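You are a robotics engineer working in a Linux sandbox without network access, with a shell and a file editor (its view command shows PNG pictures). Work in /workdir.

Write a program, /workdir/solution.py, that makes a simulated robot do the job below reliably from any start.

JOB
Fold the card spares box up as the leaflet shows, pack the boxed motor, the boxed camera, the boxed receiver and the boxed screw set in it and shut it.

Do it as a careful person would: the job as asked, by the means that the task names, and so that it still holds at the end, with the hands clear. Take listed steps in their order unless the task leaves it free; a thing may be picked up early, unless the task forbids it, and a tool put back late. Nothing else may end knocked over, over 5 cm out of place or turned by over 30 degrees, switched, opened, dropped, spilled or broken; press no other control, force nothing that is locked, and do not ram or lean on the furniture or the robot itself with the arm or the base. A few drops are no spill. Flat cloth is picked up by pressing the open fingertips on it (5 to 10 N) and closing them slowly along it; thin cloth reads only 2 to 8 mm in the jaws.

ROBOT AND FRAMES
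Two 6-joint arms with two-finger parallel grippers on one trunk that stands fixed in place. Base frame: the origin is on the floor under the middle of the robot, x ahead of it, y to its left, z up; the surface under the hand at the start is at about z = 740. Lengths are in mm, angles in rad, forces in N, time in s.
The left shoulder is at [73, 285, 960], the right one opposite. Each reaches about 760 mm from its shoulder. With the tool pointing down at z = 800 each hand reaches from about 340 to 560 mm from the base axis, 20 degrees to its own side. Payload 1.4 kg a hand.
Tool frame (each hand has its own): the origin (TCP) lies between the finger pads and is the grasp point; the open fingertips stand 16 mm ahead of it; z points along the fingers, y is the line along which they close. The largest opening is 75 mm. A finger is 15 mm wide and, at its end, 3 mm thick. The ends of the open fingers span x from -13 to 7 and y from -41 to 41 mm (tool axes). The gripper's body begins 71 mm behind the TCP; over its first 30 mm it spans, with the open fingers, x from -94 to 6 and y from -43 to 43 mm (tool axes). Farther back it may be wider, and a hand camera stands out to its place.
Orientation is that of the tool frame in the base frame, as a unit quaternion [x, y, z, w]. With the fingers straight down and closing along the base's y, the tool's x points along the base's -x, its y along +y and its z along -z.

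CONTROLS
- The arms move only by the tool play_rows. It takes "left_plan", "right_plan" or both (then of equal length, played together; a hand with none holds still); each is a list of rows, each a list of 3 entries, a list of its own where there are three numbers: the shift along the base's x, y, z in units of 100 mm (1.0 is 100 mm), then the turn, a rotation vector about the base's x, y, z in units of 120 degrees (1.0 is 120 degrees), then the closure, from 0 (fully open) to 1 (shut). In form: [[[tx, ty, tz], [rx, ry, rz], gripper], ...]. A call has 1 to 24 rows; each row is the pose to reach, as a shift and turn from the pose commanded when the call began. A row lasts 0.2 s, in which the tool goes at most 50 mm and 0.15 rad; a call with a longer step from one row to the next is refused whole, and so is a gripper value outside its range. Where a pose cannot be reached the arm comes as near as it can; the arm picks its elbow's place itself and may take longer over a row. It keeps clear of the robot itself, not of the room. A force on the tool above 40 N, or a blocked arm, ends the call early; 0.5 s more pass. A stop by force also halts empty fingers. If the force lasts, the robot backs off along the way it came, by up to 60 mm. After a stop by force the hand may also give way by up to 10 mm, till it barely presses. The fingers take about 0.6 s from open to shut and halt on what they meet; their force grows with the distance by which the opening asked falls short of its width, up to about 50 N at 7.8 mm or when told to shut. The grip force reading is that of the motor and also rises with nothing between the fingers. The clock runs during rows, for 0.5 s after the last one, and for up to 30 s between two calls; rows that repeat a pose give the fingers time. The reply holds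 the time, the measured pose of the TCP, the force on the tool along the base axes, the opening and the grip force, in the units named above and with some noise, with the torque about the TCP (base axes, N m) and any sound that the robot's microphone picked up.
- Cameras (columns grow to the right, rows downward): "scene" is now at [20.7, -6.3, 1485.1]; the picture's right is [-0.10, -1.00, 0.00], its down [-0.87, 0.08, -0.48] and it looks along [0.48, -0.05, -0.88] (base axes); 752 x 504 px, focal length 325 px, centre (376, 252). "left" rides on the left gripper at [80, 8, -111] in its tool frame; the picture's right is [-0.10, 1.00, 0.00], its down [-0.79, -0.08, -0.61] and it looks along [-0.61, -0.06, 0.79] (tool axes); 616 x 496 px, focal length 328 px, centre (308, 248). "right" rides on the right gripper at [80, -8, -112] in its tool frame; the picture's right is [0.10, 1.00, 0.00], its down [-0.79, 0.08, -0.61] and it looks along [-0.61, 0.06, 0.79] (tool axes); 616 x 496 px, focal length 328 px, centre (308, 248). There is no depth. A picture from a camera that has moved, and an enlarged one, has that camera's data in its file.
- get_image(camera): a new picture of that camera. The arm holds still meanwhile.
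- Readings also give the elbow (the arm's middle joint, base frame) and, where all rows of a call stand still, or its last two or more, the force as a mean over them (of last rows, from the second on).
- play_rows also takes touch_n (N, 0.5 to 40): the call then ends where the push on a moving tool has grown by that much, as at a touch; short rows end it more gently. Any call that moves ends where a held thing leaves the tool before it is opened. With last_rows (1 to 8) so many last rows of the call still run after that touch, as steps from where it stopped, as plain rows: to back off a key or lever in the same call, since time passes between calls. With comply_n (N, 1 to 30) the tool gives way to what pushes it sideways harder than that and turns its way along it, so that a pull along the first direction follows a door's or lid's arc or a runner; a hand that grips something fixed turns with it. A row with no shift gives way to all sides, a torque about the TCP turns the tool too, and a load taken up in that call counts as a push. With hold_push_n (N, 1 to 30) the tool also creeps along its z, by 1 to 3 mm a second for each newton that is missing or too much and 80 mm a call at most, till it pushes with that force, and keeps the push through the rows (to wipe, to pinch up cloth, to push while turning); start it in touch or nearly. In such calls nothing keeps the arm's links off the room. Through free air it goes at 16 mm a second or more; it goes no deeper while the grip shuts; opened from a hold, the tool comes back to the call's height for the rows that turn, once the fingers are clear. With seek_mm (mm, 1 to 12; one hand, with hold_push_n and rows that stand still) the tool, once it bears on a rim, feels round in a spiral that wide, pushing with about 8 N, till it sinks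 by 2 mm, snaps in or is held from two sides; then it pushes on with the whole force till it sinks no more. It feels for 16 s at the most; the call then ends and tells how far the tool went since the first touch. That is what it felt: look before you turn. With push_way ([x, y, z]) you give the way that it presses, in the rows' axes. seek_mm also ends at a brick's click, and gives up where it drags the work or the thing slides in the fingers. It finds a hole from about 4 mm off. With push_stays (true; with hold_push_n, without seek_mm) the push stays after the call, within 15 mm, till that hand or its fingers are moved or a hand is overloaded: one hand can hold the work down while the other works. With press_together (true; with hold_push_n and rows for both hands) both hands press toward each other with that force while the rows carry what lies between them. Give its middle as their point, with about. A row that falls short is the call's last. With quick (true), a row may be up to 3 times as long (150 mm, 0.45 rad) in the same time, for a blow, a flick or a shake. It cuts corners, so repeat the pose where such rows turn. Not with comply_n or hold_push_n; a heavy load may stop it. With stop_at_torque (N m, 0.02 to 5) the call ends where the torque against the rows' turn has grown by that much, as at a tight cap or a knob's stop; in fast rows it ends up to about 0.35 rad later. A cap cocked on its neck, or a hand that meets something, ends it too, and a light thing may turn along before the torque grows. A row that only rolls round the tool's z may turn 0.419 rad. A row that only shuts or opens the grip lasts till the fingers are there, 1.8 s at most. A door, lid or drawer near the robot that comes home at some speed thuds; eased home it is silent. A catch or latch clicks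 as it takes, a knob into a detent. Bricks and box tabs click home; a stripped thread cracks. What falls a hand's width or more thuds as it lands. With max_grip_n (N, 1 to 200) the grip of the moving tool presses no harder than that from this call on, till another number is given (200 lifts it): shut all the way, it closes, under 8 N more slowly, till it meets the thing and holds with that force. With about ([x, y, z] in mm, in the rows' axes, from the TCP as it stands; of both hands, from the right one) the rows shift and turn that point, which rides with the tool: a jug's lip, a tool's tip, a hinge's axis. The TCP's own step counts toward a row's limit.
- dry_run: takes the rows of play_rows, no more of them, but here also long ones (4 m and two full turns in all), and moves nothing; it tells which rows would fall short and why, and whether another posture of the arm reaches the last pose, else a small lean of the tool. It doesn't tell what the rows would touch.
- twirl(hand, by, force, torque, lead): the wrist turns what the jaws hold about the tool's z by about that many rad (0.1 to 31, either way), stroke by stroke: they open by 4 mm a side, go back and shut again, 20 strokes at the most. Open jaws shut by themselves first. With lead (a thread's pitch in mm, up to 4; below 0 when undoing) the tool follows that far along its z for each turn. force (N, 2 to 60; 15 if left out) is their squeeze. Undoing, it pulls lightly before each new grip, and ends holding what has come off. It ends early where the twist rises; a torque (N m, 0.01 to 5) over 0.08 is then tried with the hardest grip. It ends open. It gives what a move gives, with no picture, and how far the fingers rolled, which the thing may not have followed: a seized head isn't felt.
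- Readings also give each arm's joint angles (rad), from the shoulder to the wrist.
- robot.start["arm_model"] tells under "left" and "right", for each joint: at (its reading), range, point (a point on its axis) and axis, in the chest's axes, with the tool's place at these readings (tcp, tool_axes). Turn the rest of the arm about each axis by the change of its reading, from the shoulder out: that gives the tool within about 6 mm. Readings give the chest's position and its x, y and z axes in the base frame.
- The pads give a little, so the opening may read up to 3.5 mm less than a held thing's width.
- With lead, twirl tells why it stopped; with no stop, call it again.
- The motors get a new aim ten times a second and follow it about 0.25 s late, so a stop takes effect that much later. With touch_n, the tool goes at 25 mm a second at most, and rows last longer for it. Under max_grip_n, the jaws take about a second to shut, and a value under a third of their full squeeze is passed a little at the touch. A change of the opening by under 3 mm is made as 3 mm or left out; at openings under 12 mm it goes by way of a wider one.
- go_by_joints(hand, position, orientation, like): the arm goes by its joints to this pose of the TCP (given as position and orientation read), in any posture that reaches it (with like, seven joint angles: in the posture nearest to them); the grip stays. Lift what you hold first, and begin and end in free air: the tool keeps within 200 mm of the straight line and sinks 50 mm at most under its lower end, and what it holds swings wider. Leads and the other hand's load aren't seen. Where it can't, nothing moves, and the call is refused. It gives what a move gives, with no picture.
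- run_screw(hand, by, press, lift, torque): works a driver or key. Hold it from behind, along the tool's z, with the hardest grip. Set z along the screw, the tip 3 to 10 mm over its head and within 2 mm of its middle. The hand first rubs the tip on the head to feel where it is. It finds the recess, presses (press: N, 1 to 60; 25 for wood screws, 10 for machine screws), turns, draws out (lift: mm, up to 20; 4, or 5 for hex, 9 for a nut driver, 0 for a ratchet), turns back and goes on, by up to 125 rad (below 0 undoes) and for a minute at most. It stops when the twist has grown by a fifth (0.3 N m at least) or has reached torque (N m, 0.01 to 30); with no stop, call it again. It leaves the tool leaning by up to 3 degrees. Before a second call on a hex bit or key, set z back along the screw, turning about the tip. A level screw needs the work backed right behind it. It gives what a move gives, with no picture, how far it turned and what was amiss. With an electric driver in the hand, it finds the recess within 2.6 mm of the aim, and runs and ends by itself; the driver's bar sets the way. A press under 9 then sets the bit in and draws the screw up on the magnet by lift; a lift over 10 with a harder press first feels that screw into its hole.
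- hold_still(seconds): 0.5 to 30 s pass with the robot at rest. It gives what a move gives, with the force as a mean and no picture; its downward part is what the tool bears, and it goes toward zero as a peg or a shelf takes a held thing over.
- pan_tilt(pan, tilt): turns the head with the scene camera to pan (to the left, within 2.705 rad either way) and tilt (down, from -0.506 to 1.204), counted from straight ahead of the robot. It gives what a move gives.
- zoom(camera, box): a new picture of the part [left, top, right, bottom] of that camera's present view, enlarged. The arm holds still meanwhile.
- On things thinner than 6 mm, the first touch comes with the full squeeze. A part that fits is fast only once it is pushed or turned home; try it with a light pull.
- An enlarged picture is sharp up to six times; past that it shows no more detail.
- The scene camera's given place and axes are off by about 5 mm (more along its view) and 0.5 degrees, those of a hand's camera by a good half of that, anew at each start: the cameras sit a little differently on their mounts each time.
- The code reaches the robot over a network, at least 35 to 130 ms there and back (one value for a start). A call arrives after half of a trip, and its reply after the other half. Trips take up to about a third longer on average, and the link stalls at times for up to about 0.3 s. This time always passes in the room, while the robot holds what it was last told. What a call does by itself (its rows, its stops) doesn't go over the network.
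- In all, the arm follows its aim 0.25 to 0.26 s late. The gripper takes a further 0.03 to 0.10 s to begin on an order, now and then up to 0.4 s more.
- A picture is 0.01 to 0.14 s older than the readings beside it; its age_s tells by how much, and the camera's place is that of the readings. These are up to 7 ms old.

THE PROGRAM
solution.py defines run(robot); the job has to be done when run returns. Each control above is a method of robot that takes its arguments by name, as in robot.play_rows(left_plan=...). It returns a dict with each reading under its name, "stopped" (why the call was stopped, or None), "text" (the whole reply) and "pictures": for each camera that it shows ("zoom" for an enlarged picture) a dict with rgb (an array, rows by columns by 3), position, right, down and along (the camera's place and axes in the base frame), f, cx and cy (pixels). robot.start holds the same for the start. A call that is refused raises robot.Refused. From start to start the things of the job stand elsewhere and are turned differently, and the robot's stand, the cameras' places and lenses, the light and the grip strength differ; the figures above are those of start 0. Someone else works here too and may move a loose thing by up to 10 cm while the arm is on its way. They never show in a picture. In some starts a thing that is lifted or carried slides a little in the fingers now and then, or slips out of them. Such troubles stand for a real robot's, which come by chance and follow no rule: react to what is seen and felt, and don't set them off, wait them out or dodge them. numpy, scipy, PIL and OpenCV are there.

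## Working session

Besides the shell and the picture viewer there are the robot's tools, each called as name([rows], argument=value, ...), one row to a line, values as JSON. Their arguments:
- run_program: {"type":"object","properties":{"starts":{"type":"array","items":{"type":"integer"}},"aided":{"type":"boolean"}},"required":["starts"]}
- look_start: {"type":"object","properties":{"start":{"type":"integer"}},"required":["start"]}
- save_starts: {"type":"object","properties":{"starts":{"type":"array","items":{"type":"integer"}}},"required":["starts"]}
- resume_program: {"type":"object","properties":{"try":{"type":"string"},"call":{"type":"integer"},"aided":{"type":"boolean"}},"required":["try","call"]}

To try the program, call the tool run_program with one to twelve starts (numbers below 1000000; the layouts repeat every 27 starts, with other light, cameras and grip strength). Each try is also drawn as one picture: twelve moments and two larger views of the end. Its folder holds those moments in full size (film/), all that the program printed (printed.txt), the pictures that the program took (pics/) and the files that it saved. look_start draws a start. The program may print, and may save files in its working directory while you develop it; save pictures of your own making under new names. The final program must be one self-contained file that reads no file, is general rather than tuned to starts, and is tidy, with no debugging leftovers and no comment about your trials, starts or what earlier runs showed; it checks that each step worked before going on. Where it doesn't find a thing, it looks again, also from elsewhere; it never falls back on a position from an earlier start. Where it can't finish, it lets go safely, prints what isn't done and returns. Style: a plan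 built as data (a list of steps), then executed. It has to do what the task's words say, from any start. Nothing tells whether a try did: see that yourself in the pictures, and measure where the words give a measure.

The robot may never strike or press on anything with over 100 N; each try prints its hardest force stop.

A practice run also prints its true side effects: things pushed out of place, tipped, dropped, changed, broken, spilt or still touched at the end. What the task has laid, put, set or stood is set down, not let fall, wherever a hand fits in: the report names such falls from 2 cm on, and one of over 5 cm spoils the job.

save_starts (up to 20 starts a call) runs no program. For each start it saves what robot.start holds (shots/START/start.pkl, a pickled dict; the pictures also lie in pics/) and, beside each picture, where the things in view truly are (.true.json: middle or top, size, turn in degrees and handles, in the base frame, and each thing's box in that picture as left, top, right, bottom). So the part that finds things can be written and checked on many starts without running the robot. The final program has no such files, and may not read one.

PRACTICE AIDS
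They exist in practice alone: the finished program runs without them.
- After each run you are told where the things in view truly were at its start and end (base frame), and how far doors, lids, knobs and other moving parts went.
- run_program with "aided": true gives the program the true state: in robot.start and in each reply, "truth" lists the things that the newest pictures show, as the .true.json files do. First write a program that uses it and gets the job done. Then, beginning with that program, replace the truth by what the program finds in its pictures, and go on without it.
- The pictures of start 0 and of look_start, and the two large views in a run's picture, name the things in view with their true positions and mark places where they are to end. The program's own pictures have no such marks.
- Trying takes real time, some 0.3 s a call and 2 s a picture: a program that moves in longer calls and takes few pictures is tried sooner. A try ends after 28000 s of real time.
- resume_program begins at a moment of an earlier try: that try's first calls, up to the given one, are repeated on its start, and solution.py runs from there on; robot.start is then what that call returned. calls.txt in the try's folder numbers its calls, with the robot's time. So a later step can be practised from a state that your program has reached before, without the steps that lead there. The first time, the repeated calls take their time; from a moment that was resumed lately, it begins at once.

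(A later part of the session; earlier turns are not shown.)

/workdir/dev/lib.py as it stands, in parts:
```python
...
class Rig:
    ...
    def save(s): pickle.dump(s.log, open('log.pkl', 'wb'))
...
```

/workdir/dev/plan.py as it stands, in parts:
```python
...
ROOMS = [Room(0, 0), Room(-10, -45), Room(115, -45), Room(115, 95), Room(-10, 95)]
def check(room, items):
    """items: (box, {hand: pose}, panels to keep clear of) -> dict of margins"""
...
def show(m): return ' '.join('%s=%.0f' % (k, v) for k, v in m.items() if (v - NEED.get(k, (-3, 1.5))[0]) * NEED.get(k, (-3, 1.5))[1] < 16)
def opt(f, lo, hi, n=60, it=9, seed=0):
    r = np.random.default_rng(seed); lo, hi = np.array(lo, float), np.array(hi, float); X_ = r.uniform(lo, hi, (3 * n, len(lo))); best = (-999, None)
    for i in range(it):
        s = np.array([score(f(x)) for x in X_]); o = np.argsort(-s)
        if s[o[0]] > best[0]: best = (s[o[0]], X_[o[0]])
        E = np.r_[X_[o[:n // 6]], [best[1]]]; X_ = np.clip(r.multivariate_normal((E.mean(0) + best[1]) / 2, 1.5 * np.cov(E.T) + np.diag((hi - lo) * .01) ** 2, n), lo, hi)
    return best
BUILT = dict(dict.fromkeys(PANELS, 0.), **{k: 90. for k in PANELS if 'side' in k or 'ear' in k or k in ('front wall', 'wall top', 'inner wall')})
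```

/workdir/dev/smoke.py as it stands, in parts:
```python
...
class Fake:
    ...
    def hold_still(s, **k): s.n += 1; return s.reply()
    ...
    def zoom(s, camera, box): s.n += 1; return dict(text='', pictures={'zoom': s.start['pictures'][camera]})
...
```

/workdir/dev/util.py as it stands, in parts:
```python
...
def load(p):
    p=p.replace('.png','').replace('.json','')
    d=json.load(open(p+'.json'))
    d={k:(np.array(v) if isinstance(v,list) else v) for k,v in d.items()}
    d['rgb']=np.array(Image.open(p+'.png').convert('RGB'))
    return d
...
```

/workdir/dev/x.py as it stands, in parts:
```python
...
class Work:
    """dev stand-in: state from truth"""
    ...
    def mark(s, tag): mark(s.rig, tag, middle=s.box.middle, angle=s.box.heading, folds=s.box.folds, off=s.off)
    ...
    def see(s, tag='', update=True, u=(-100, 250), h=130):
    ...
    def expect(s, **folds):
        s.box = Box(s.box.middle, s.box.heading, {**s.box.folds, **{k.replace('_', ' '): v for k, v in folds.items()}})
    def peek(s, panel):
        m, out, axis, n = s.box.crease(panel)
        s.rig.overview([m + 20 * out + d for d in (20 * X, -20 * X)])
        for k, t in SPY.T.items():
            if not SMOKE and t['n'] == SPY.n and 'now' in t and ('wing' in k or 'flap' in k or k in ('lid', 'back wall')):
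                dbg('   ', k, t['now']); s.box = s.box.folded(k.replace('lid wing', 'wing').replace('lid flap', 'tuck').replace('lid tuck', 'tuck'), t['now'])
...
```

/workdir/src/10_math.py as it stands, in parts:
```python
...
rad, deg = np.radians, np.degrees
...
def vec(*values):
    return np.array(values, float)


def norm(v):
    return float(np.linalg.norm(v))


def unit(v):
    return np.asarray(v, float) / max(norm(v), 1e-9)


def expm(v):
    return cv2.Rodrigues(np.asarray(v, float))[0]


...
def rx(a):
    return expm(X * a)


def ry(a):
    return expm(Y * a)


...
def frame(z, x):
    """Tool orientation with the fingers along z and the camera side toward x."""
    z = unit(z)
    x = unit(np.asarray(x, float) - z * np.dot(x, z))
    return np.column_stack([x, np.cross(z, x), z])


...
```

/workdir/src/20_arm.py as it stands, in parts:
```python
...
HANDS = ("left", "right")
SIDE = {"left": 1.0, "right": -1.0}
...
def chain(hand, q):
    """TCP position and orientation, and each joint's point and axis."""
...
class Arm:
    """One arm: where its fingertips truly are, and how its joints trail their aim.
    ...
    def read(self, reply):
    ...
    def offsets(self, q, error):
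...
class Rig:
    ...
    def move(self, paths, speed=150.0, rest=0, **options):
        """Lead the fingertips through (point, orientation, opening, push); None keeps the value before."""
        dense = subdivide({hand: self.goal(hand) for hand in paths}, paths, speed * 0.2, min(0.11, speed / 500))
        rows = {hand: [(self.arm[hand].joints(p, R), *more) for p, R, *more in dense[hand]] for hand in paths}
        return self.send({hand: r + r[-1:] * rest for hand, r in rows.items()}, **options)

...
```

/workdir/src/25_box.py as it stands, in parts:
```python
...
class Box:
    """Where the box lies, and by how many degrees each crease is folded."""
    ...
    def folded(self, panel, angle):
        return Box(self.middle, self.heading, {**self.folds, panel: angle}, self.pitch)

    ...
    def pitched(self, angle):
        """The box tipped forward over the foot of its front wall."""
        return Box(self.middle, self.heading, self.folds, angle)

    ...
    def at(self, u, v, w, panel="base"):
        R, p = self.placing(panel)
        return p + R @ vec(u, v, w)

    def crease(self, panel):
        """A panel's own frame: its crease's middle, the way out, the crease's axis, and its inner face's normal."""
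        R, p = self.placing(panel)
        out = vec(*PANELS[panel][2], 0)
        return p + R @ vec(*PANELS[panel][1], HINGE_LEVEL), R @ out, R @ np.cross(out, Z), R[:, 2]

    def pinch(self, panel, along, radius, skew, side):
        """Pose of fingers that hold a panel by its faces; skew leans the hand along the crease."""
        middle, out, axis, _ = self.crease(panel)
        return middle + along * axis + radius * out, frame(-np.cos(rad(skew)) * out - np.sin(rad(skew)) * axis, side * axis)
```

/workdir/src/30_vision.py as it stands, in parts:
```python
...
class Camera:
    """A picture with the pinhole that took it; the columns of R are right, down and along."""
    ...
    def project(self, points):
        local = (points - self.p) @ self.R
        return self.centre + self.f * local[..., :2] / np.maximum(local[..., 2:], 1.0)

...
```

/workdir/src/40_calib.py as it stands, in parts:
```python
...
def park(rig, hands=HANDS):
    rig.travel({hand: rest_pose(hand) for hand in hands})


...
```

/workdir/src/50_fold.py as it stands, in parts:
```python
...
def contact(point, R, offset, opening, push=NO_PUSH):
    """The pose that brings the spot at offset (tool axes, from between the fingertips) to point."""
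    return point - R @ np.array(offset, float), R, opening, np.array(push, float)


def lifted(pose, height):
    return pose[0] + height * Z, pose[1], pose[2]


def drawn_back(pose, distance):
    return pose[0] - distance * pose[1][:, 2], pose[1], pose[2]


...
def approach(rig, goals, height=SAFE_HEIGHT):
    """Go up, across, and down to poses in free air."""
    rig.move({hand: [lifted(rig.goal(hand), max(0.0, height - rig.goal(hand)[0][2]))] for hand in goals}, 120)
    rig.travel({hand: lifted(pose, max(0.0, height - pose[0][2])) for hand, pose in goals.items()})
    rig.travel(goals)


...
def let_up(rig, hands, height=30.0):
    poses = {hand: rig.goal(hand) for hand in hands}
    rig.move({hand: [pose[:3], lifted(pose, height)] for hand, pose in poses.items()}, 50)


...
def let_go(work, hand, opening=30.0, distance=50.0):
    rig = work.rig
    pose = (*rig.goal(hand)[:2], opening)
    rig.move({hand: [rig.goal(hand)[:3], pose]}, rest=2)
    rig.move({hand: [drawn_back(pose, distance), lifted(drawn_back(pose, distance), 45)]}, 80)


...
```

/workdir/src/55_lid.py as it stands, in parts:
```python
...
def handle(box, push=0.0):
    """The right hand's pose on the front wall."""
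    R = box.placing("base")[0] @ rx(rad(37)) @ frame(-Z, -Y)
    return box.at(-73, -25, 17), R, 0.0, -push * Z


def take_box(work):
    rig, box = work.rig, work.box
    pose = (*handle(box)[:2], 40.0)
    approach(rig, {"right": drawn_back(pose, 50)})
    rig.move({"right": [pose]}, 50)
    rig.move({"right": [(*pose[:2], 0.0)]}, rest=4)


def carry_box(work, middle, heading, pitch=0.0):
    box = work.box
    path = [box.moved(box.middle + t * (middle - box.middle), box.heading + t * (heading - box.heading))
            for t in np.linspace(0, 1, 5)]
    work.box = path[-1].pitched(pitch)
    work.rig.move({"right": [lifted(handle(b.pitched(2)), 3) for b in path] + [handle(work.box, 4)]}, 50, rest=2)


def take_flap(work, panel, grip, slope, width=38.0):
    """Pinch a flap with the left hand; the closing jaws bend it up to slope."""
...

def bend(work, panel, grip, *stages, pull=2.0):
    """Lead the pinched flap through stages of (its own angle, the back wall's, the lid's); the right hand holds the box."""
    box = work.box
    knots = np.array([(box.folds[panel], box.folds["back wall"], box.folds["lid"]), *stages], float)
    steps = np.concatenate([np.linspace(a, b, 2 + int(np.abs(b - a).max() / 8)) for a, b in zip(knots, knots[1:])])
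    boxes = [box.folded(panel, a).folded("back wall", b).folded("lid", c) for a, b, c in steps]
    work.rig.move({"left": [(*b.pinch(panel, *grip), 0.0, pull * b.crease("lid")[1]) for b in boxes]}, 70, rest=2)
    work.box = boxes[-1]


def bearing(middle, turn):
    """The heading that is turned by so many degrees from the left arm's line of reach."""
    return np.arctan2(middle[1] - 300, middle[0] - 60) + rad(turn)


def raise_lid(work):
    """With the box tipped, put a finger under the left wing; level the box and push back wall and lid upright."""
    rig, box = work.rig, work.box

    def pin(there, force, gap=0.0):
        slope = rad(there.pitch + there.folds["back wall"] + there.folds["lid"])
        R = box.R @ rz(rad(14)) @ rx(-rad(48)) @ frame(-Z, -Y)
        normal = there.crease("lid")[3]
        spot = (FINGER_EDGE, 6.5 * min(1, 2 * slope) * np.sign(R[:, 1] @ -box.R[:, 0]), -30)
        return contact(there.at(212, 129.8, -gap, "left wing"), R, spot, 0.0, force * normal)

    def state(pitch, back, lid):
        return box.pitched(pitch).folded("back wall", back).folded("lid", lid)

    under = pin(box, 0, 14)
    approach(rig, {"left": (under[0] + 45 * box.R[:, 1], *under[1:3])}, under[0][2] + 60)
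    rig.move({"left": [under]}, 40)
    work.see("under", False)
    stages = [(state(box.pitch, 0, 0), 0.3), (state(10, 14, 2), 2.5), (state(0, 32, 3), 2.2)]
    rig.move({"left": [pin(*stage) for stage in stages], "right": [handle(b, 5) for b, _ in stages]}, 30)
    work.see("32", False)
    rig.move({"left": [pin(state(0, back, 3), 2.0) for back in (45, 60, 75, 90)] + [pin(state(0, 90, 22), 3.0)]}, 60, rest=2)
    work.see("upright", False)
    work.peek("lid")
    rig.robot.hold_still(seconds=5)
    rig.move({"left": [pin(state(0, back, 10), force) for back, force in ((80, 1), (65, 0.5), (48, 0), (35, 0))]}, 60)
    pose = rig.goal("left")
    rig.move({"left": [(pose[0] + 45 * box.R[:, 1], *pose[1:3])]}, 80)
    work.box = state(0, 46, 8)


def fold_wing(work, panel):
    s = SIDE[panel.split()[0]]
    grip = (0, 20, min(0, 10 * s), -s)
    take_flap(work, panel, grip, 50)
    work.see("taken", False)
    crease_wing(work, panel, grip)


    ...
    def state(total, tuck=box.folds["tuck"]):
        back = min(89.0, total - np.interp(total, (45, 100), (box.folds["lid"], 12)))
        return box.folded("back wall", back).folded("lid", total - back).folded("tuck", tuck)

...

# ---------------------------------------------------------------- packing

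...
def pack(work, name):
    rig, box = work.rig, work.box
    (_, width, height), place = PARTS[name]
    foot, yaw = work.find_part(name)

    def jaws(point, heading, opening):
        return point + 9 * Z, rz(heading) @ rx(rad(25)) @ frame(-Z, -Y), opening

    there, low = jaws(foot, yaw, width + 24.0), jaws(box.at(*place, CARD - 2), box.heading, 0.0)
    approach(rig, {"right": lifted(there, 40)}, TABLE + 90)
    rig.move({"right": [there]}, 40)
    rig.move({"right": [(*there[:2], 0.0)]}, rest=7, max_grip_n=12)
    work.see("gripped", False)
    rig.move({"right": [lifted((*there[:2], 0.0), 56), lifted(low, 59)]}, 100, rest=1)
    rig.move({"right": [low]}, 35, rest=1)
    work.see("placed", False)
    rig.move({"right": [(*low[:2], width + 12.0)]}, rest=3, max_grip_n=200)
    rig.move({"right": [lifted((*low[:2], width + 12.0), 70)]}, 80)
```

```bash
cd /workdir
python3 - <<'EOF'
s=open('/workdir/src/55_lid.py').read()
a=s.index('def bend(work'); b=s.index('def bearing')
s=s[:a]+'''def bend(work, panel, grip, *stages):
    """Lead the pinched flap through stages of (its own angle, the back wall's, the lid's); the right hand lays the box flat."""
    box = work.box
    knots = np.array([(box.folds[panel], box.folds["back wall"], box.folds["lid"], box.pitch), *[(*s, 0) for s in stages]], float)
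    steps = np.concatenate([np.linspace(a, b, 2 + int(np.abs(b - a).max() / 8)) for a, b in zip(knots, knots[1:])])
    boxes = [box.folded(panel, a).folded("back wall", b).folded("lid", c).pitched(d) for a, b, c, d in steps]
    work.rig.move({"left": [(*b.pinch(panel, *grip), 0.0, b.crease("lid")[1] - 2 * Z * (b.folds["back wall"] < 6)) for b in boxes],
                   "right": [handle(b, 5) for b in boxes]}, 70, rest=2)
    work.box = boxes[-1]


'''+s[b:]
s=s.replace('def raise_lid(work):','def raise_lid(work, edge=129.8):').replace('there.at(212, 129.8, -gap, "left wing")','there.at(212, edge, -gap, "lid")')
s=s.replace('''    stages = [(state(box.pitch, 0, 0), 0.3), (state(10, 14, 2), 2.5), (state(0, 32, 3), 2.2)]''','''    back, lid = box.folds["back wall"], box.folds["lid"]
    stages = [(box, 0.3), (state(box.pitch / 2, back / 2 + 14, lid + 2), 2.5), (state(0, max(32, back + box.pitch), lid + 3), 2.2)]''')
s=s.replace('''[pin(state(0, back, 3), 2.0) for back in (45, 60, 75, 90)]''','''[pin(state(0, back, lid + 3), 2.0) for back in (45, 60, 75, 90)]''')
a=s.index('def fold_wing'); b=s.index('# ---------------------------------------------------------------- packing')
s=s[:a]+'''def fold_flap(work, panel, grip, slope, end=150):
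    take_flap(work, panel, grip, slope)
    work.see("taken", False)
    bend(work, panel, grip, (80, 3, 1))
    for _ in range(2):
        bend(work, panel, grip, (100, 2, 0), (end, 2, 0))
        work.rig.robot.hold_still(seconds=10)
    work.see("far", False)
    bend(work, panel, grip, (100, 3, 1), (88, 8, 3))
    let_go(work, "left", 36.0, 24)


def shut_lid(work):
    rig, box = work.rig, work.box

    def finger(back, lid, push=(0, 0), gap=0.0):
        there = box.folded("back wall", back).folded("lid", lid)
        lean = np.interp(back + lid, (50, 115, 140, 170), (12, 35, 30, 12))
        face = box.R @ ry(-rad(lean))
        R = face @ rx(-rad(np.interp(back + lid, (50, 115), (25, 5)))) @ frame(-Z, Y)
        slope = rad(max(back + lid, 90 + lean))
        point = there.at(266.5, 0, 0, "lid") - 22 * box.R @ vec(np.cos(slope), 0, np.sin(slope)) + gap * box.R[:, 0]
        return contact(point, R, (0, 3.5 * np.sign(R[:, 1] @ -box.R[:, 0]), 0), 0.0, box.R @ vec(-push[0], 0, -push[1]))

    back, lid = box.folds["back wall"], box.folds["lid"]
    take_box(work)
    rig.move({"right": [handle(box, 4)]})
    behind = finger(back, lid, gap=14)
    approach(rig, {"left": behind[:3]}, behind[0][2] + 50)
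    work.see("behind", False)
    rig.move({"left": [finger(back, lid), finger(60, lid + 2, (1, 0)), finger(75, lid + 4, (1.5, 0)), finger(89, lid + 6, (2, 0)),
                       finger(89, 22, (2, 1.5)), finger(89, 27, (1.2, 3.5))]}, 50, rest=2)
    work.see("115", False)
    let_go(work, "right", 30.0, 70)
    park(rig, ["right"])
    work.see("free", False)
    for stage in ((89, 42, (1, 3)), (89, 58, (0.8, 2.2)), (86, 72, (0.3, 2))):
        rig.move({"left": [finger(*stage)]}, 40, rest=2)
        work.see("total %d" % sum(stage[:2]), False)
    work.peek("tuck")
    work.mark("low")
    for stage in ((82, 81, (0, 2)), (80, 89, (-0.5, 2)), (86, 89, (0.5, 4)), (90, 90, (1, 8)), (90, 90, (1, 20))):
        rig.move({"left": [finger(*stage)]}, 20, rest=3)
        work.see("total %d" % sum(stage[:2]), False)
    let_up(rig, ["left"], 80)
    work.box = box.folded("back wall", 90).folded("lid", 90)


'''+s[b:]
s=s.replace('max_grip_n=12','max_grip_n=18')
open('/workdir/src/55_lid.py','w').write(s)
EOF
cat > dev/e4.py <<'EOF'
def experiment(rig, st):
    ONLY[:] = ['back wall', 'lid', 'wing', 'tuck']
    w = Work(rig, st)
    def look(tag, panel): park(rig, ['left']); w.see(tag); w.peek(panel); w.peek('back wall'); w.mark(tag)
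    def lift(): return max(0, 14 - w.box.folds['back wall'] - .6 * w.box.folds['lid']) * .46
    carry_box(w, vec(318, 85), rad(52)); w.see('placed'); w.peek('lid')
    fold_flap(w, 'tuck', (52, 20, -22, -1), 25); w.expect(tuck=88); look('tuck', 'tuck')
    carry_box(w, vec(300, 250), rad(-10), lift()); w.see('placed')
    fold_flap(w, 'right wing', (8, 20, 20, 1), 50); look('rwing', 'right wing')
    carry_box(w, vec(338, 104), rad(-18), lift()); w.see('placed')
    fold_flap(w, 'left wing', (-8, 20, -24, -1), 50); look('lwing', 'left wing'); w.peek('tuck')
    carry_box(w, vec(350, 80), rad(-4), 12); w.see('placed')
    raise_lid(w, 93.2); park(rig, ['left']); carry_box(w, vec(350, 85), rad(-4)); let_go(w, 'right', 40); park(rig); look('open', 'lid')
    for name in ('boxed receiver', 'boxed motor', 'boxed screw set', 'boxed camera'): pack(w, name)
    park(rig); look('packed', 'lid')
    shut_lid(w); park(rig); w.see('shut'); rig.robot.hold_still(seconds=10); w.see('shut'); w.mark('shut')
EOF
dev/go dev/e4.py 038 raised; grep -n "raised" -B6 runs/038_start1/out.txt | cut -c1-200
```

```text
table left 9 call 323 bend<fold_flap<experiment 
plate right 14 call 336 carry_box<experiment 
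plate right aim 7 call 337 carry_box<experiment 
plate right 14 call 339 approach<take_flap<fold_flap 
plate right aim 7 call 339 approach<take_flap<fold_flap 
hands 22 call 341 approach<take_flap<fold_flap fa4/pitchlink
plate right 14 call 342 take_flap<fold_flap<experiment 
plate right aim 7 call 342 take_flap<fold_flap<experiment 
plate right 14 call 347 bend<fold_flap<experiment 
plate right aim 6 call 347 bend<fold_flap<experiment 
plate right 17 call 355 let_go<fold_flap<experiment 
plate right aim 15 call 355 let_go<fold_flap<experiment 
plate right 17 call 357 park<look<experiment 
plate right aim 15 call 357 park<look<experiment 
limit left j2 -10 call 470 approach<shut_lid<experiment [558.  67. 928.]
hands -9 call 473 shut_lid<experiment body/wrist
hands aim 9 call 473 shut_lid<experiment body/wrist
hands -9 call 475 let_go<shut_lid<experiment body/wrist
hands aim -20 call 475 let_go<shut_lid<experiment body/wrist
hands 7 call 477 park<shut_lid<experiment body/finger
hands aim 7 call 477 park<shut_lid<experiment body/finger
smoke ok 501 calls 1175 rows
9-MARK pitched call 294
10-299 under | box 365,113,764 -87 17  F=89.6 in=100.2 lid=-1.0 rbe=99.2 top=80.3 | L [211.1 114.2  14.1] l-14,47 o0.0 g33 F[ 5  2 -2] R [-77.7 -17.7  -1.1] l-18,-30 o8.7 g59 F[-1  1  4]
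11-301 32 | box 369,114,743 -88 1  F=90.5 in=100.0 lbe=98.3 llw=4.4 lid=9.7 top=80.6 | L [203.1 115.7  25. ] l-15,47 o0.0 g33 F[ 5  3 -3] R [-70.2 -17.   -1.8] l-0,-29 o8.7 g59 F[-4 -4  7]
12-303 upright | box 368,114,742 -88 0  F=89.8 in=100.1 lbe=98.9 llw=10.2 lid=17.1 rbe=99.2 top=80.5 | L [ 61.4 117.8  80.4] l-16,46 o0.0 g33 F[5 2 0] R [-71.1 -17.2  -1.8] l0,-29 o8.7 g59 F[-3 -3  7]
13-    lid 17.10
14-    left lid wing 10.20
15:310 raised | box 366,115,742 -112 0  B=43.7 F=90.1 in=100.3 lbe=98.4 rbe=99.2 top=80.3 | R [-73.3 -20.3  19.7] l1,-29 o8.7 g59 F[ 0 -4  7]
16-    back wall 43.70
17-    lid 5.20
18:MARK raised call 311resume 038_start1 311
```

```bash
cd /workdir; cat > /tmp/s1.py <<'EOF'
exec(open('/workdir/dev/plan.py').read())
import sys
def shut(room, x):
    bx, by, hd, v0, l0, l1, s0, s1, rv, rl = x
    b = Box((bx, by), rad(hd), dict(BUILT, **{'left wing': 88, 'right wing': 88, 'tuck': 88}))
    def finger(back, lid, gap=0.0):
        there = b.folded("back wall", back).folded("lid", lid)
        lean = np.interp(back + lid, (50, 115, 140, 170), (l0, l1, 30, 12))
        R = b.R @ ry(-rad(lean)) @ rx(-rad(np.interp(back + lid, (50, 115), (s0, s1)))) @ frame(-Z, Y)
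        slope = rad(max(back + lid, 90 + lean))
        point = there.at(266.5, v0, 0, "lid") - 22 * b.R @ vec(np.cos(slope), 0, np.sin(slope)) + gap * b.R[:, 0]
        return there, (point, R, 0)
    H = (b.at(-73, rv, 17), b.R @ rx(rad(rl)) @ frame(-Z, -Y), 0)
    it = []
    for B, l, g, z in ((42, 6, 14, 35), (42, 6, 0, 0), (75, 8, 0, 0), (89, 27, 0, 0), (89, 60, 0, 0), (90, 90, 0, 0)):
        t, p = finger(B, l, g); it.append((t, {'left': lifted(p, z), **({'right': H} if B + l < 120 else {})}, {'right': ('tuck', 'right wing')}))
    t, p = finger(89, 27); it.append((t, {'left': p, 'right': drawn_back(H, 60)}, {}))
    return check(room, it)
for room in ROOMS[int(sys.argv[1])::2]:
    s, x = opt(lambda x: shut(room, x), (280, -20, -50, 0, 5, 20, -10, -10, -55, 20), (480, 260, 50, 35, 25, 40, 45, 45, -10, 48), it=8)
    print(room.tray, '%.0f' % s, x, 'bearing%+.0f' % (x[2] - deg(bearing(x[:2], 0))), show(shut(room, x)), flush=True)
EOF
time (python3 /tmp/s1.py 0 > /tmp/o1 & python3 /tmp/s1.py 1 > /tmp/o2; wait); cat /tmp/o1 /tmp/o2
```

```text
[ 339. -173.] 29 [382.8 175.6  -1.   27.6  18.4  34.   28.   34.4 -35.2  43. ] bearing+20 
[ 454. -218.] 30 [378.   58.9  -2.7  21.   21.2  36.   44.   27.6 -52.1  45.4] bearing+34 
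[329. -78.] 27 [387.1 259.3   7.3  14.4  21.9  40.   20.8  33.3 -55.   39.5] bearing+14 
[ 329. -218.] 30 [383.9 165.3   5.4  18.1  20.8  25.7  12.   22.3 -50.9  45.3] bearing+28 
[454. -78.] 29 [387.8 211.5  -1.2   5.3  20.4  35.5  22.6  36.1 -53.8  44.6] bearing+14 
real	1m16.879s
user	2m11.494s
sys	0m0.155s
```

```bash
cd /workdir; python3 - <<'EOF'
s=open('/workdir/src/55_lid.py').read()
s=s.replace('(12, 35, 30, 12))','(19, 35, 30, 12))').replace('rx(-rad(np.interp(back + lid, (50, 115), (25, 5))))','rx(-rad(np.interp(back + lid, (115, 170), (30, 15))))').replace('there.at(266.5, 0, 0, "lid")','there.at(266.5, 15, 0, "lid")')
s=s.replace('rx(rad(37)) @ frame(-Z, -Y)\n    return box.at(-73, -25, 17)','rx(rad(41)) @ frame(-Z, -Y)\n    return box.at(-73, -42, 17)')
open('/workdir/src/55_lid.py','w').write(s)
EOF
sed -i "s/vec(300, 250), rad(-10)/vec(312, 250), rad(-8)/; s/vec(350, 85), rad(-4)/vec(362, 110), rad(0)/" dev/e4.py
sed -i "s/    carry_box(w, vec(318, 85), rad(52))/    let_go(w, 'right', 40, 30); w.see(); take_box(w); carry_box(w, vec(318, 85), rad(52))/" dev/e4.py
dev/go dev/e4.py 038 raised
```

```text
table left 9 call 331 bend<fold_flap<experiment 
plate right aim 17 call 345 carry_box<experiment 
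plate right aim 17 call 347 approach<take_flap<fold_flap 
plate right aim 17 call 350 take_flap<fold_flap<experiment 
plate right aim 15 call 355 bend<fold_flap<experiment 
smoke ok 510 calls 1222 rowsresume 038_start1 311
```

resume_program(try="038_start1", call=311, aided=true)

```text
start 1: the program ran to its end; ended at 1075 s after 198 calls; force stops 0; side effects: none; picture: runs/041_start1/film.png
truly, at the start (base frame, mm): card spares box middle [364.0, 94.0, 741.0], turned -83.0 degrees; boxed motor middle [292.0, -143.0, 759.0], turned -96.0 degrees; card spares box inside top [366.0, 94.0, 743.0], turned -83.0 degrees; boxed camera middle [289.0, -233.0, 758.0], turned -88.0 degrees; boxed receiver middle [384.0, -148.0, 754.0], turned -96.0 degrees; boxed screw set middle [381.0, -238.0, 755.0], turned -88.0 degrees; card spares box right front ear middle [277.0, -36.0, 741.0], turned to -0.0 degrees (shut 90.0, open 0.0); card spares box front wall middle [266.0, 82.0, 741.0], turned to -0.0 degrees (shut 90.0, open 0.0); card spares box wall top middle [240.0, 79.0, 741.0], turned to -0.0 degrees (shut 90.0, open 0.0); card spares box inner wall middle [215.0, 76.0, 741.0], turned to 0.0 degrees (shut 90.0, open 0.0); card spares box right side middle [378.0, -24.0, 741.0], turned to 0.0 degrees (shut 90.0, open 0.0); card spares box left front ear middle [249.0, 200.0, 741.0], turned to -0.0 degrees (shut 90.0, open 0.0); order tray middle [337.0, -191.0, 745.0], turned -92.0 degrees; card spares box left side middle [350.0, 212.0, 741.0], turned to 0.0 degrees (shut 90.0, open 0.0); card spares box right back ear middle [476.0, -12.0, 741.0], turned to 0.0 degrees (shut 90.0, open 0.0); card spares box back wall middle [463.0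, 106.0, 741.0], turned to -0.0 degrees (shut 90.0, open 0.0)
truly, at the end (base frame, mm): card spares box middle [347.0, 70.0, 741.0], turned -85.0 degrees; boxed motor middle [321.0, 103.0, 758.0], turned -85.0 degrees; card spares box inside top [349.0, 70.0, 743.0], turned -85.0 degrees; boxed camera middle [325.0, 28.0, 757.0], turned -85.0 degrees; boxed receiver middle [377.0, 112.0, 753.0], turned -86.0 degrees; boxed screw set middle [381.0, 34.0, 754.0], turned -85.0 degrees; card spares box left lid wing middle [410.0, 168.0, 845.0], turned to 89.2 degrees (shut 90.0, open 0.0); card spares box lid flap middle [418.0, 76.0, 934.0], turned to -5.4 degrees (shut 90.0, open 0.0); card spares box left side middle [338.0, 166.0, 764.0], turned to 89.2 degrees (shut 90.0, open 0.0); order tray middle [337.0, -191.0, 745.0], turned -92.0 degrees; card spares box left back ear middle [414.0, 148.0, 764.0], turned to 88.9 degrees (shut 90.0, open 0.0); card spares box lid middle [436.0, 78.0, 846.0], turned to 52.1 degrees (shut 90.0, open 0.0); card spares box wall top middle [274.0, 63.0, 787.0], turned to 76.8 degrees (shut 90.0, open 0.0); card spares box inner wall middle [277.0, 63.0, 766.0], turned to 102.0 degrees (shut 90.0, open 0.0); landing pad middle [557.0, -363.0, 764.0], its own corners [[566.0, -369.0, 741.0], [483.0, -275.0, 750.0], [546.0, -312.0, 830.0], [661.0, -477.0, 741.0]], 19% lying open; card spares box front wall middle [270.0, 62.0, 764.0], turned to 89.5 degrees (shut 90.0, open 0.0)
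truly, parts that move: card spares box right front ear turns from 90 (shut) to 0 (open) degrees: -0 at the start, -0 to -0 on the way, -0 at the end; card spares box front wall turns from 90 (shut) to 0 (open) degrees: -0 at the start, -0 to 90.5 on the way, 89.5 at the end; card spares box wall top turns from 90 (shut) to 0 (open) degrees: -0 at the start, -0 to 80.6 on the way, 76.8 at the end; card spares box inner wall turns from 90 (shut) to 0 (open) degrees: 0 at the start, 0 to 104.5 on the way, 102 at the end; card spares box right side turns from 90 (shut) to 0 (open) degrees: 0 at the start, 0 to 88.8 on the way, 88.5 at the end; card spares box left front ear turns from 90 (shut) to 0 (open) degrees: -0 at the start, -0 to -0 on the way, -0 at the end; card spares box left side turns from 90 (shut) to 0 (open) degrees: 0 at the start, 0 to 89.2 on the way, 89.2 at the end; card spares box right back ear turns from 90 (shut) to 0 (open) degrees: 0 at the start, 0 to 172 on the way, 97.8 at the end
```

```bash
cd /workdir; dev/o | cut -c1-190; python3 dev/m.py last 8 230 zoom
```

```text
== 041_start1
314  | box 367,115,741 -112 0  B=43.3 lid=5.0 rlw=1.3 | R [-72.9 -31.1  84.8] l1,-28 o39.6 g0 F[-1  0 -1]
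321 placed | box 329,75,744 -41 2  B=42.5 llw=1.5 | R [-74.1 -38.1  17.5] l-2,-41 o8.7 g58 F[-2  1  5]
    back wall 42.50
    left lid wing 1.50
327 under tuck | box 329,75,744 -41 2  B=42.5 lid=4.7 rlw=1.3 | L [202.  -48.5 155.2] l16,21 o46.2 g0 F[ 3 -4  1] R [-75.  -38.2  17.6] l-1,-41 o8.7 g59 F[-2  1  5]
330 taken | box 328,75,744 -41 2  B=41.0 lid=6.3 lf=24.2 rlw=1.3 | L [211.2 -50.5 161.9] l16,23 o2.0 g59 F[-4  3  0] R [-75.  -38.1  17.6] l-1,-41 o8.7 g59 F[-2  1  5]
337 far | box 329,76,741 -41 0  llw=1.4 lf=150.6 rlw=1.3 | L [247.5 -50.4  11.9] l-61,39 o2.0 g59 F[ 0 -2  4] R [-73.6 -37.1  20.1] l-1,-41 o8.7 g59 F[-3  1  8]
342 tuck | box 329,76,741 -42 0  B=6.2 llw=1.4 | R [-73.1 -39.2  20.1] l0,-41 o8.7 g59 F[-2  1  8]
    back wall 6.20
    left lid wing 1.40
    back wall 6.20
    left lid wing 1.40
MARK tuck call 344
347 placed | box 313,229,744 -98 2  B=6.2 lid=2.4 rlw=1.3 | R [-77.8 -39.8  17.4] l-2,-41 o8.7 g59 F[-1 -3 10]
  # 350 the left upper arm leant on something, up to 20 N
  # 351 the left upper arm leant on something, up to 19 N
352 under right wing | box 313,229,745 -98 2  B=6.2 lid=2.4 lf=90.2 rlw=1.3 | L [ 194.9 -101.5   18.2] l-35,-43 o46.2 g0 F[ 4 -4 -1] R [-77.9 -39.3  17.5] l-2,-41 o8.7 g59 F[ 0 -4 10]
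355 taken | box 312,230,744 -98 2  B=-3.0 lid=7.4 lf=90.1 rlw=47.6 | L [ 194.9 -107.9   31. ] l-36,-44 o2.0 g59 F[-3  4  2] R [-78.9 -38.8  17.6] l-2,-41 o8.7 g59 F[ 0 -2  8]
362 far | box 318,229,741 -99 0  lf=90.1 rlw=150.1 | L [201.  -70.   14.8] l-38,60 o2.0 g59 F[-4  0  4] R [-71.  -38.1  20.4] l0,-41 o8.7 g59 F[-1 -2  7]
367 rwing | box 318,229,741 -99 0  B=4.6 rlw=88.5 | R [-75.4 -40.   20.4] l1,-41 o8.7 g59 F[ 0 -3  7]
    back wall 4.60
    lid 0.30
    right lid wing 88.50
    back wall 4.60
    lid 0.30
    right lid wing 88.50
MARK rwing call 369
371 placed | box 333,86,745 -109 3  B=4.7 rlw=88.5 | R [-75.6 -40.9  16.3] l-2,-41 o8.7 g59 F[-1  0 11]
376 under left wing | box 333,86,745 -109 3  B=4.7 llw=1.4 lf=90.1 | L [198.2 109.5  17.3] l-38,42 o45.7 g0 F[4 4 0] R [-75.  -41.1  16.1] l-2,-41 o8.7 g59 F[-1  1 10]
379 taken | box 333,86,745 -109 3  B=-1.4 llw=47.0 lid=2.1 lf=90.1 | L [195.1 108.9  25.3] l-38,44 o2.2 g59 F[ 1 -2 -1] R [-74.8 -40.8  16.1] l-2,-42 o8.7 g59 F[0 2 9]
  # 381 left hand out of reach, approached as far as the arm can: row 22 (row 22: the arm would meet the other arm; short by 2.0 mm and 0.052 rad)
  # 384 the left forearm leant on something, up to 7 N
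  # 385 the left forearm leant on something, up to 7 N
386 far | box 334,86,741 -110 0  B=1.1 llw=149.7 lid=-0.8 lf=90.1 | L [200.1  72.7  12.3] l-43,-60 o2.0 g59 F[-7  7  4] R [-73.2 -40.5  17.4] l1,-41 o8.7 g59 F[-1 -8 31]
  # 387 the left forearm leant on something, up to 7 N
391 lwing | box 335,86,741 -110 0  B=3.8 rlw=88.5 | R [-74.3 -41.6  17.8] l2,-42 o8.7 g59 F[-2 -9 25]
    back wall 3.80
    lid -0.10
    right lid wing 88.50
    back wall 3.80
    lid -0.10
    right lid wing 88.50
MARK lwing call 393
    back wall 3.80
    lid -0.10
    right lid wing 88.50
396 placed | box 338,67,755 -95 10  B=3.9 | R [-75.  -40.5   5.6] l-10,-44 o8.7 g59 F[-4 -8 25]
401 under | box 340,69,756 -95 11  B=3.9 llw=89.2 lf=90.0 | L [221.1  84.2  10.1] l-16,46 o0.0 g46 F[5 4 3] R [-73.3 -38.    5.9] l-11,-45 o8.7 g59 F[-5 -5 22]
403 32 | box 347,75,742 -96 0  B=36.5 llw=89.2 lid=2.6 lf=90.0 | L [195.8  77.6  31.1] l-14,47 o0.0 g46 F[ 5  1 -3] R [-66.7 -30.2   4.8] l-0,-43 o8.7 g59 F[-3 -4 16]
405 upright | box 345,78,743 -94 1  B=91.0 llw=89.2 lid=29.3 lf=90.0 | L [60.7 87.  82. ] l-16,44 o0.0 g45 F[ 7  2 -3] R [-69.1 -30.1   4.7] l1,-43 o8.7 g59 F[-2 -5 17]
    back wall 91.00
    lid 29.30
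    left lid wing 89.20
    lid flap 90.00
416 open | box 351,68,741 -89 0  llw=89.2 lid=12.8 lf=90.0 | R [ -76.  -454.8  213.7] l-5,-1 o0.0 g43 F[-2  1 -2]
    lid 12.80
    left lid wing 89.20
    lid flap 90.00
    lid 12.80
    left lid wing 89.20
    lid flap 90.00
MARK open call 418
425 gripped | box 351,68,741 -89 0  B=43.6 lid=12.8 rlw=88.5 | R [  26.9 -215.7   12.9] l-3,-25 o33.0 g15 F[-2 -1  4]
428 placed | box 351,68,741 -89 0  B=43.6 llw=89.2 lid=12.8 | R [31.8 38.4 13.3] l-1,-25 o33.0 g16 F[0 0 2]
437 gripped | box 351,68,741 -89 0  B=43.6 llw=89.2 rlw=88.5 | R [ -66.3 -208.4   13.1] l-3,-25 o42.8 g15 F[ 1 -1  4]
440 placed | box 351,68,741 -89 0  B=43.6 llw=89.2 lid=12.8 | R [-25.8  36.6  15.3] l-0,-24 o42.8 g16 F[ 0 -1  6]
449 gripped | box 351,68,741 -89 0  B=43.6 llw=89.2 rlw=88.5 | R [  23.4 -305.    11.9] l0,-25 o33.3 g15 F[0 0 5]
452 placed | box 351,68,741 -89 0  B=43.6 lid=12.8 rlw=88.5 | R [ 30.3 -37.5  11.1] l-0,-24 o33.3 g15 F[0 0 3]
461 gripped | box 351,68,741 -89 0  llw=89.2 rlw=88.5 | R [ -71.8 -297.8   12.1] l1,-25 o36.9 g15 F[-1  0  2]
464 placed | box 351,68,741 -89 0  B=43.6 lid=12.8 rlw=88.5 | R [-28.3 -38.   11.2] l-0,-24 o36.9 g16 F[ 1 -1  4]
469 packed | box 351,68,741 -89 0  llw=89.2 lid=12.8 lf=90.0 | 
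    lid 12.80
    left lid wing 89.20
    lid flap 90.00
    lid 12.80
    left lid wing 89.20
    lid flap 90.00
MARK packed call 471
481 behind | box 353,68,741 -89 0  llw=89.2 lid=12.6 lf=90.0 rlw=88.5 | L [211.5  17.5 140.2] l-22,32 o0.0 g45 F[0 0 2] R [-73.8 -43.2  18. ] l-0,-41 o8.7 g59 F[ 1 -2  8]
483 115 | box 353,68,741 -89 0  B=90.8 llw=89.2 lid=34.2 lf=90.1 rlw=88.5 | L [ 19.1  17.3 146.3] l-31,33 o0.0 g45 F[ 3 -1  1] R [-73.9 -43.2  18. ] l-0,-41 o8.7 g59 F[-1 -1  8]
487 free | box 355,67,741 -87 0  B=90.9 llw=89.2 lid=33.6 lf=81.9 rlw=88.5 | L [ 20.7  17.8 147.6] l-32,33 o0.0 g46 F[ 3 -1  2]
489 total 131 | box 349,69,741 -85 0  B=90.9 llw=89.2 lid=43.0 lf=81.9 rlw=88.5 | L [ -5.2  18.3 132.4] l-30,28 o0.0 g46 F[ 3 -2  2]
491 total 147 | box 348,69,741 -85 0  B=90.9 llw=89.2 lid=56.8 lf=81.9 rlw=88.5 | L [-21.6  16.2 110.7] l-25,23 o0.0 g45 F[0 3 0]
493 total 158 | box 348,69,741 -85 0  B=90.9 llw=89.2 lid=66.9 lf=81.9 rlw=88.5 | L [-27.6  15.2  91.9] l-19,19 o0.0 g45 F[-2  2  0]
    back wall 90.90
    lid 66.90
    right lid wing 88.50
    left lid wing 89.20
    lid flap 81.90
MARK low call 494
496 total 163 | box 348,69,741 -85 0  B=90.8 llw=89.2 lid=73.2 lf=81.9 rlw=88.5 | L [-31.2  15.2  80.5] l-16,18 o0.0 g45 F[-4  2  1]
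498 total 169 | box 348,69,741 -85 0  B=86.2 llw=89.2 lid=80.8 lf=71.7 rlw=88.5 | L [-28.   15.1  73.9] l-13,15 o0.0 g45 F[-4  3  4]
500 total 175 | box 347,69,741 -85 0  B=90.6 llw=89.2 lid=84.7 lf=44.3 rlw=88.5 | L [-35.9  13.9  59.1] l-12,15 o0.0 g45 F[1 0 6]
502 total 180 | box 347,69,741 -85 0  B=90.5 llw=89.2 lid=87.3 lf=15.2 rlw=88.5 | L [-36.2  14.8  53.7] l-13,15 o0.0 g45 F[ 2  2 14]
504 total 180 | box 347,69,741 -85 0  B=89.5 llw=89.2 lid=90.9 lf=-53.4 rlw=88.5 | L [-37.2  19.   47. ] l-13,14 o0.0 g45 F[ 3  2 22]
507 shut | box 347,70,741 -85 0  llw=89.2 lid=52.1 lf=-5.4 | 
509 shut | box 347,70,741 -85 0  llw=89.2 lid=52.1 lf=-5.4 | 
MARK shut call 509
/workdir/runs/041_start1 62 (1840, 1232)
```

View /workdir/pics/m.png

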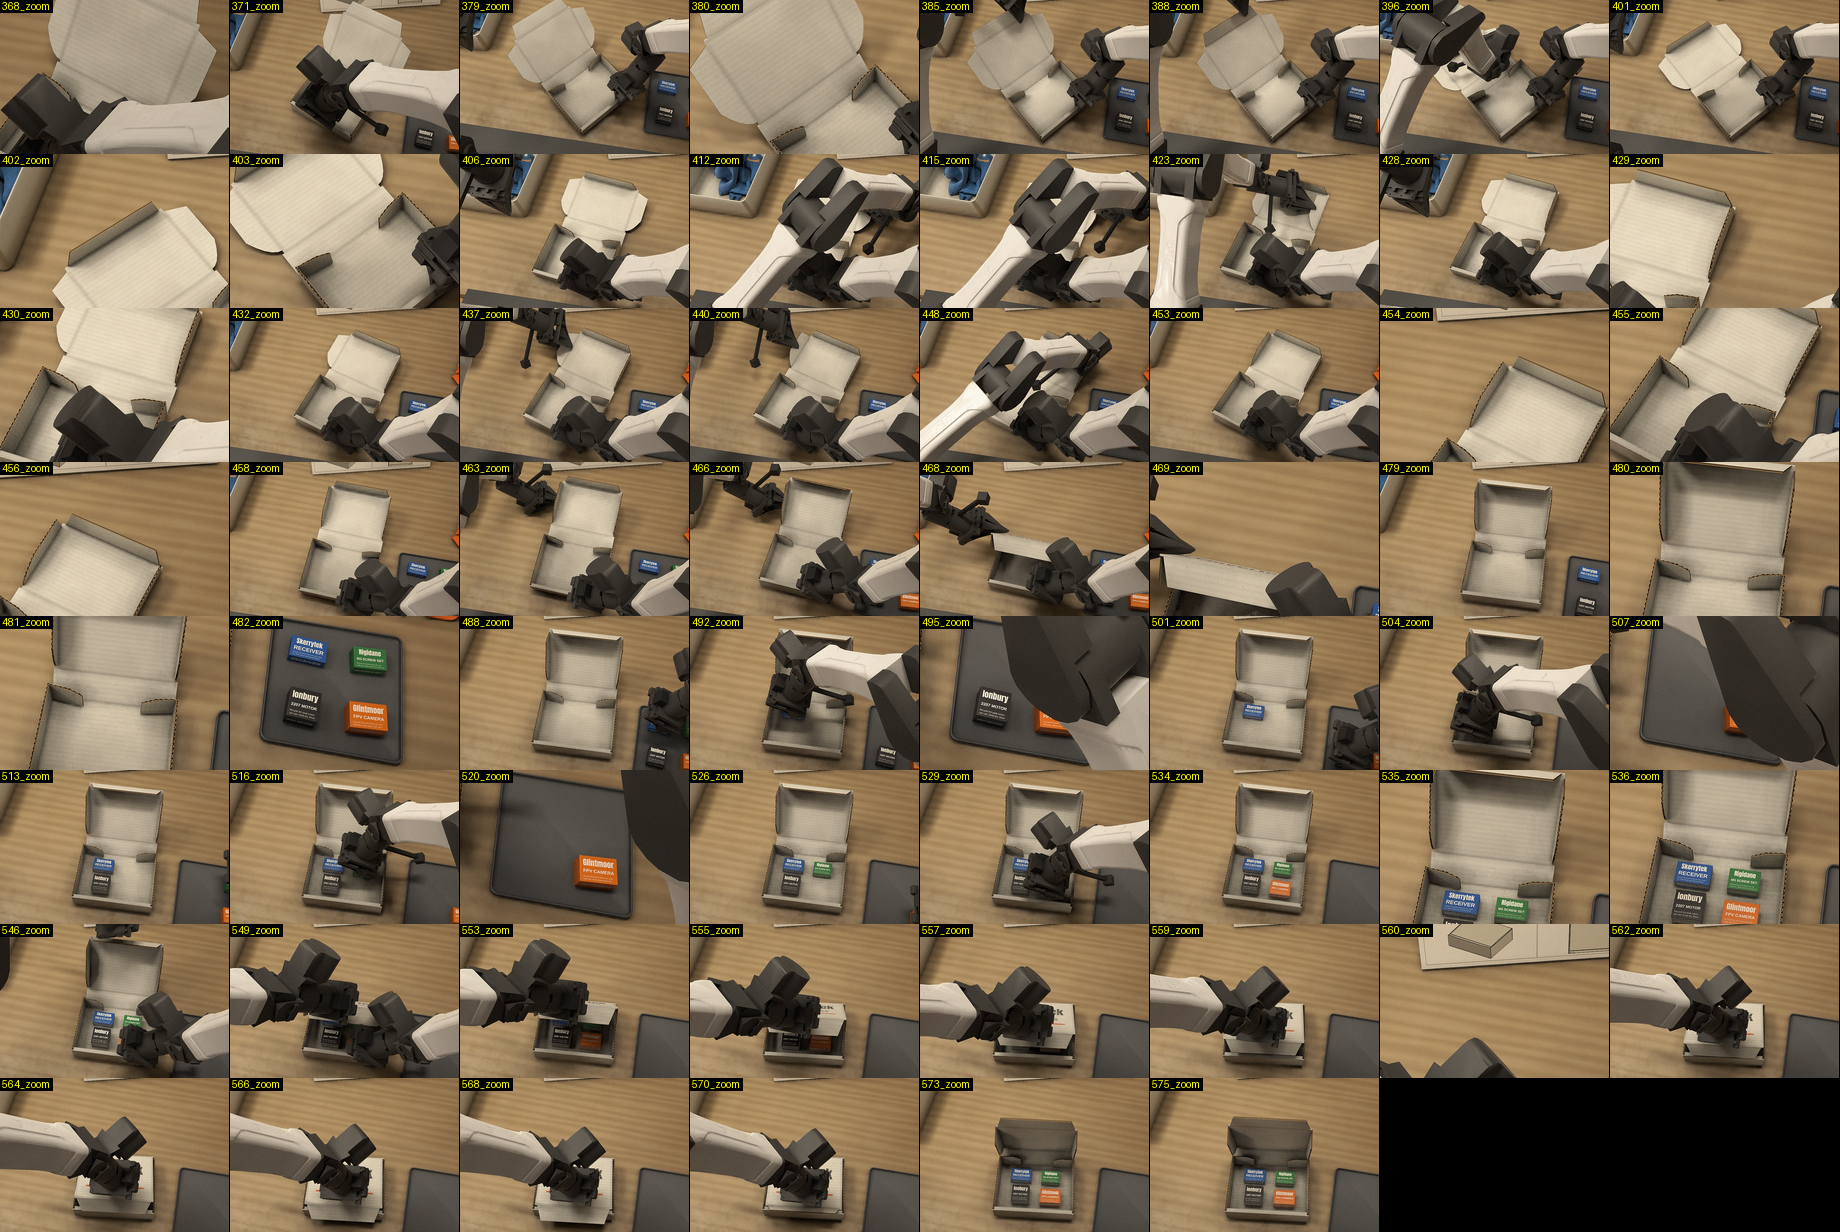

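```bash
cd /workdir
cat > /tmp/v.py <<'EOF'
exec(open('/workdir/dev/plan.py').read())
import pickle
from PIL import Image, ImageDraw
def links(h,q):
    p,R,pts,ax=chain(h,q); sh,el,fa,wr=pts[1:5]; up=unit(el-sh); side=ax[1]
    R2=np.column_stack([np.cos(0)*unit(fa-el),side,np.cross(unit(fa-el),side)])@ry(np.arctan2(60,245))
    n=-SIDE[h]*-ax[4]
    L=[(sh+t*(el-sh),r) for t,r in ((.25,42),(.5,42),(.75,52),(1,56))]+[(el+R2@vec(x,0,60),r) for x,r in ((10,45),(65,40),(120,36),(180,36))]+[(fa,46),(wr,44),(wr+55*n,38)]
    return np.array([[*a,r] for a,r in L])
L=pickle.load(open('runs/041_start1/log.pkl','rb'))['cams']; F=sorted(glob.glob('runs/041_start1/pics/*zoom.png'))
W=Image.new('RGB',(752*2,504*2))
for j,n in enumerate((337,352,386,491)):
    i=[c['n'] for c in L].index(n); c=L[i]; im=Image.open(F[i]).convert('RGB'); d=ImageDraw.Draw(im); cam=Camera(None,c['p'],c['R'],c['f'],c['centre']); S_={}
    for h in HANDS:
        e=c['error'][h]; a=Arm.__new__(Arm); a.hand=h; a.error=e; a.base=vec(60,300*SIDE[h],900); q=c['q'][h]+a.offsets(c['q'][h],e)
        s=links(h,q); s[:,:3]=a.base+(s[:,:3]-a.base)@expm(e[6:9]).T+e[9:12]; S_[h]=s
        for k in s:
            u=cam.project(k[:3]); r=k[3]*cam.f/((k[:3]-cam.p)@cam.R[:,2]); d.ellipse([u[0]-r,u[1]-r,u[0]+r,u[1]+r],outline='red' if h=='left' else 'lime')
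    a,b=S_['left'],S_['right']; D=np.linalg.norm(a[:,None,:3]-b[None,:,:3],axis=2)-a[:,None,3]-b[None,:,3]; print(n,D.min().round(),np.unravel_index(D.argmin(),D.shape),[c['error'][h][9:12] for h in HANDS])
    W.paste(im,(j%2*752,j//2*504))
W.save('pics/m.png')
EOF
python3 /tmp/v.py
```

```text
337 67.0 (np.int64(10), np.int64(10)) [array([-17.2,  16. ,   2.7]), array([ 4.3, 13.8,  1.1])]
352 2.0 (np.int64(2), np.int64(10)) [array([-17.2,  16. ,   2.7]), array([ 4.3, 13.8,  1.1])]
386 3.0 (np.int64(3), np.int64(10)) [array([-17.2,  16. ,   2.7]), array([ 4.3, 13.8,  1.1])]
491 356.0 (np.int64(10), np.int64(0)) [array([-17.2,  16. ,   2.7]), array([ 4.3, 13.8,  1.1])]
```

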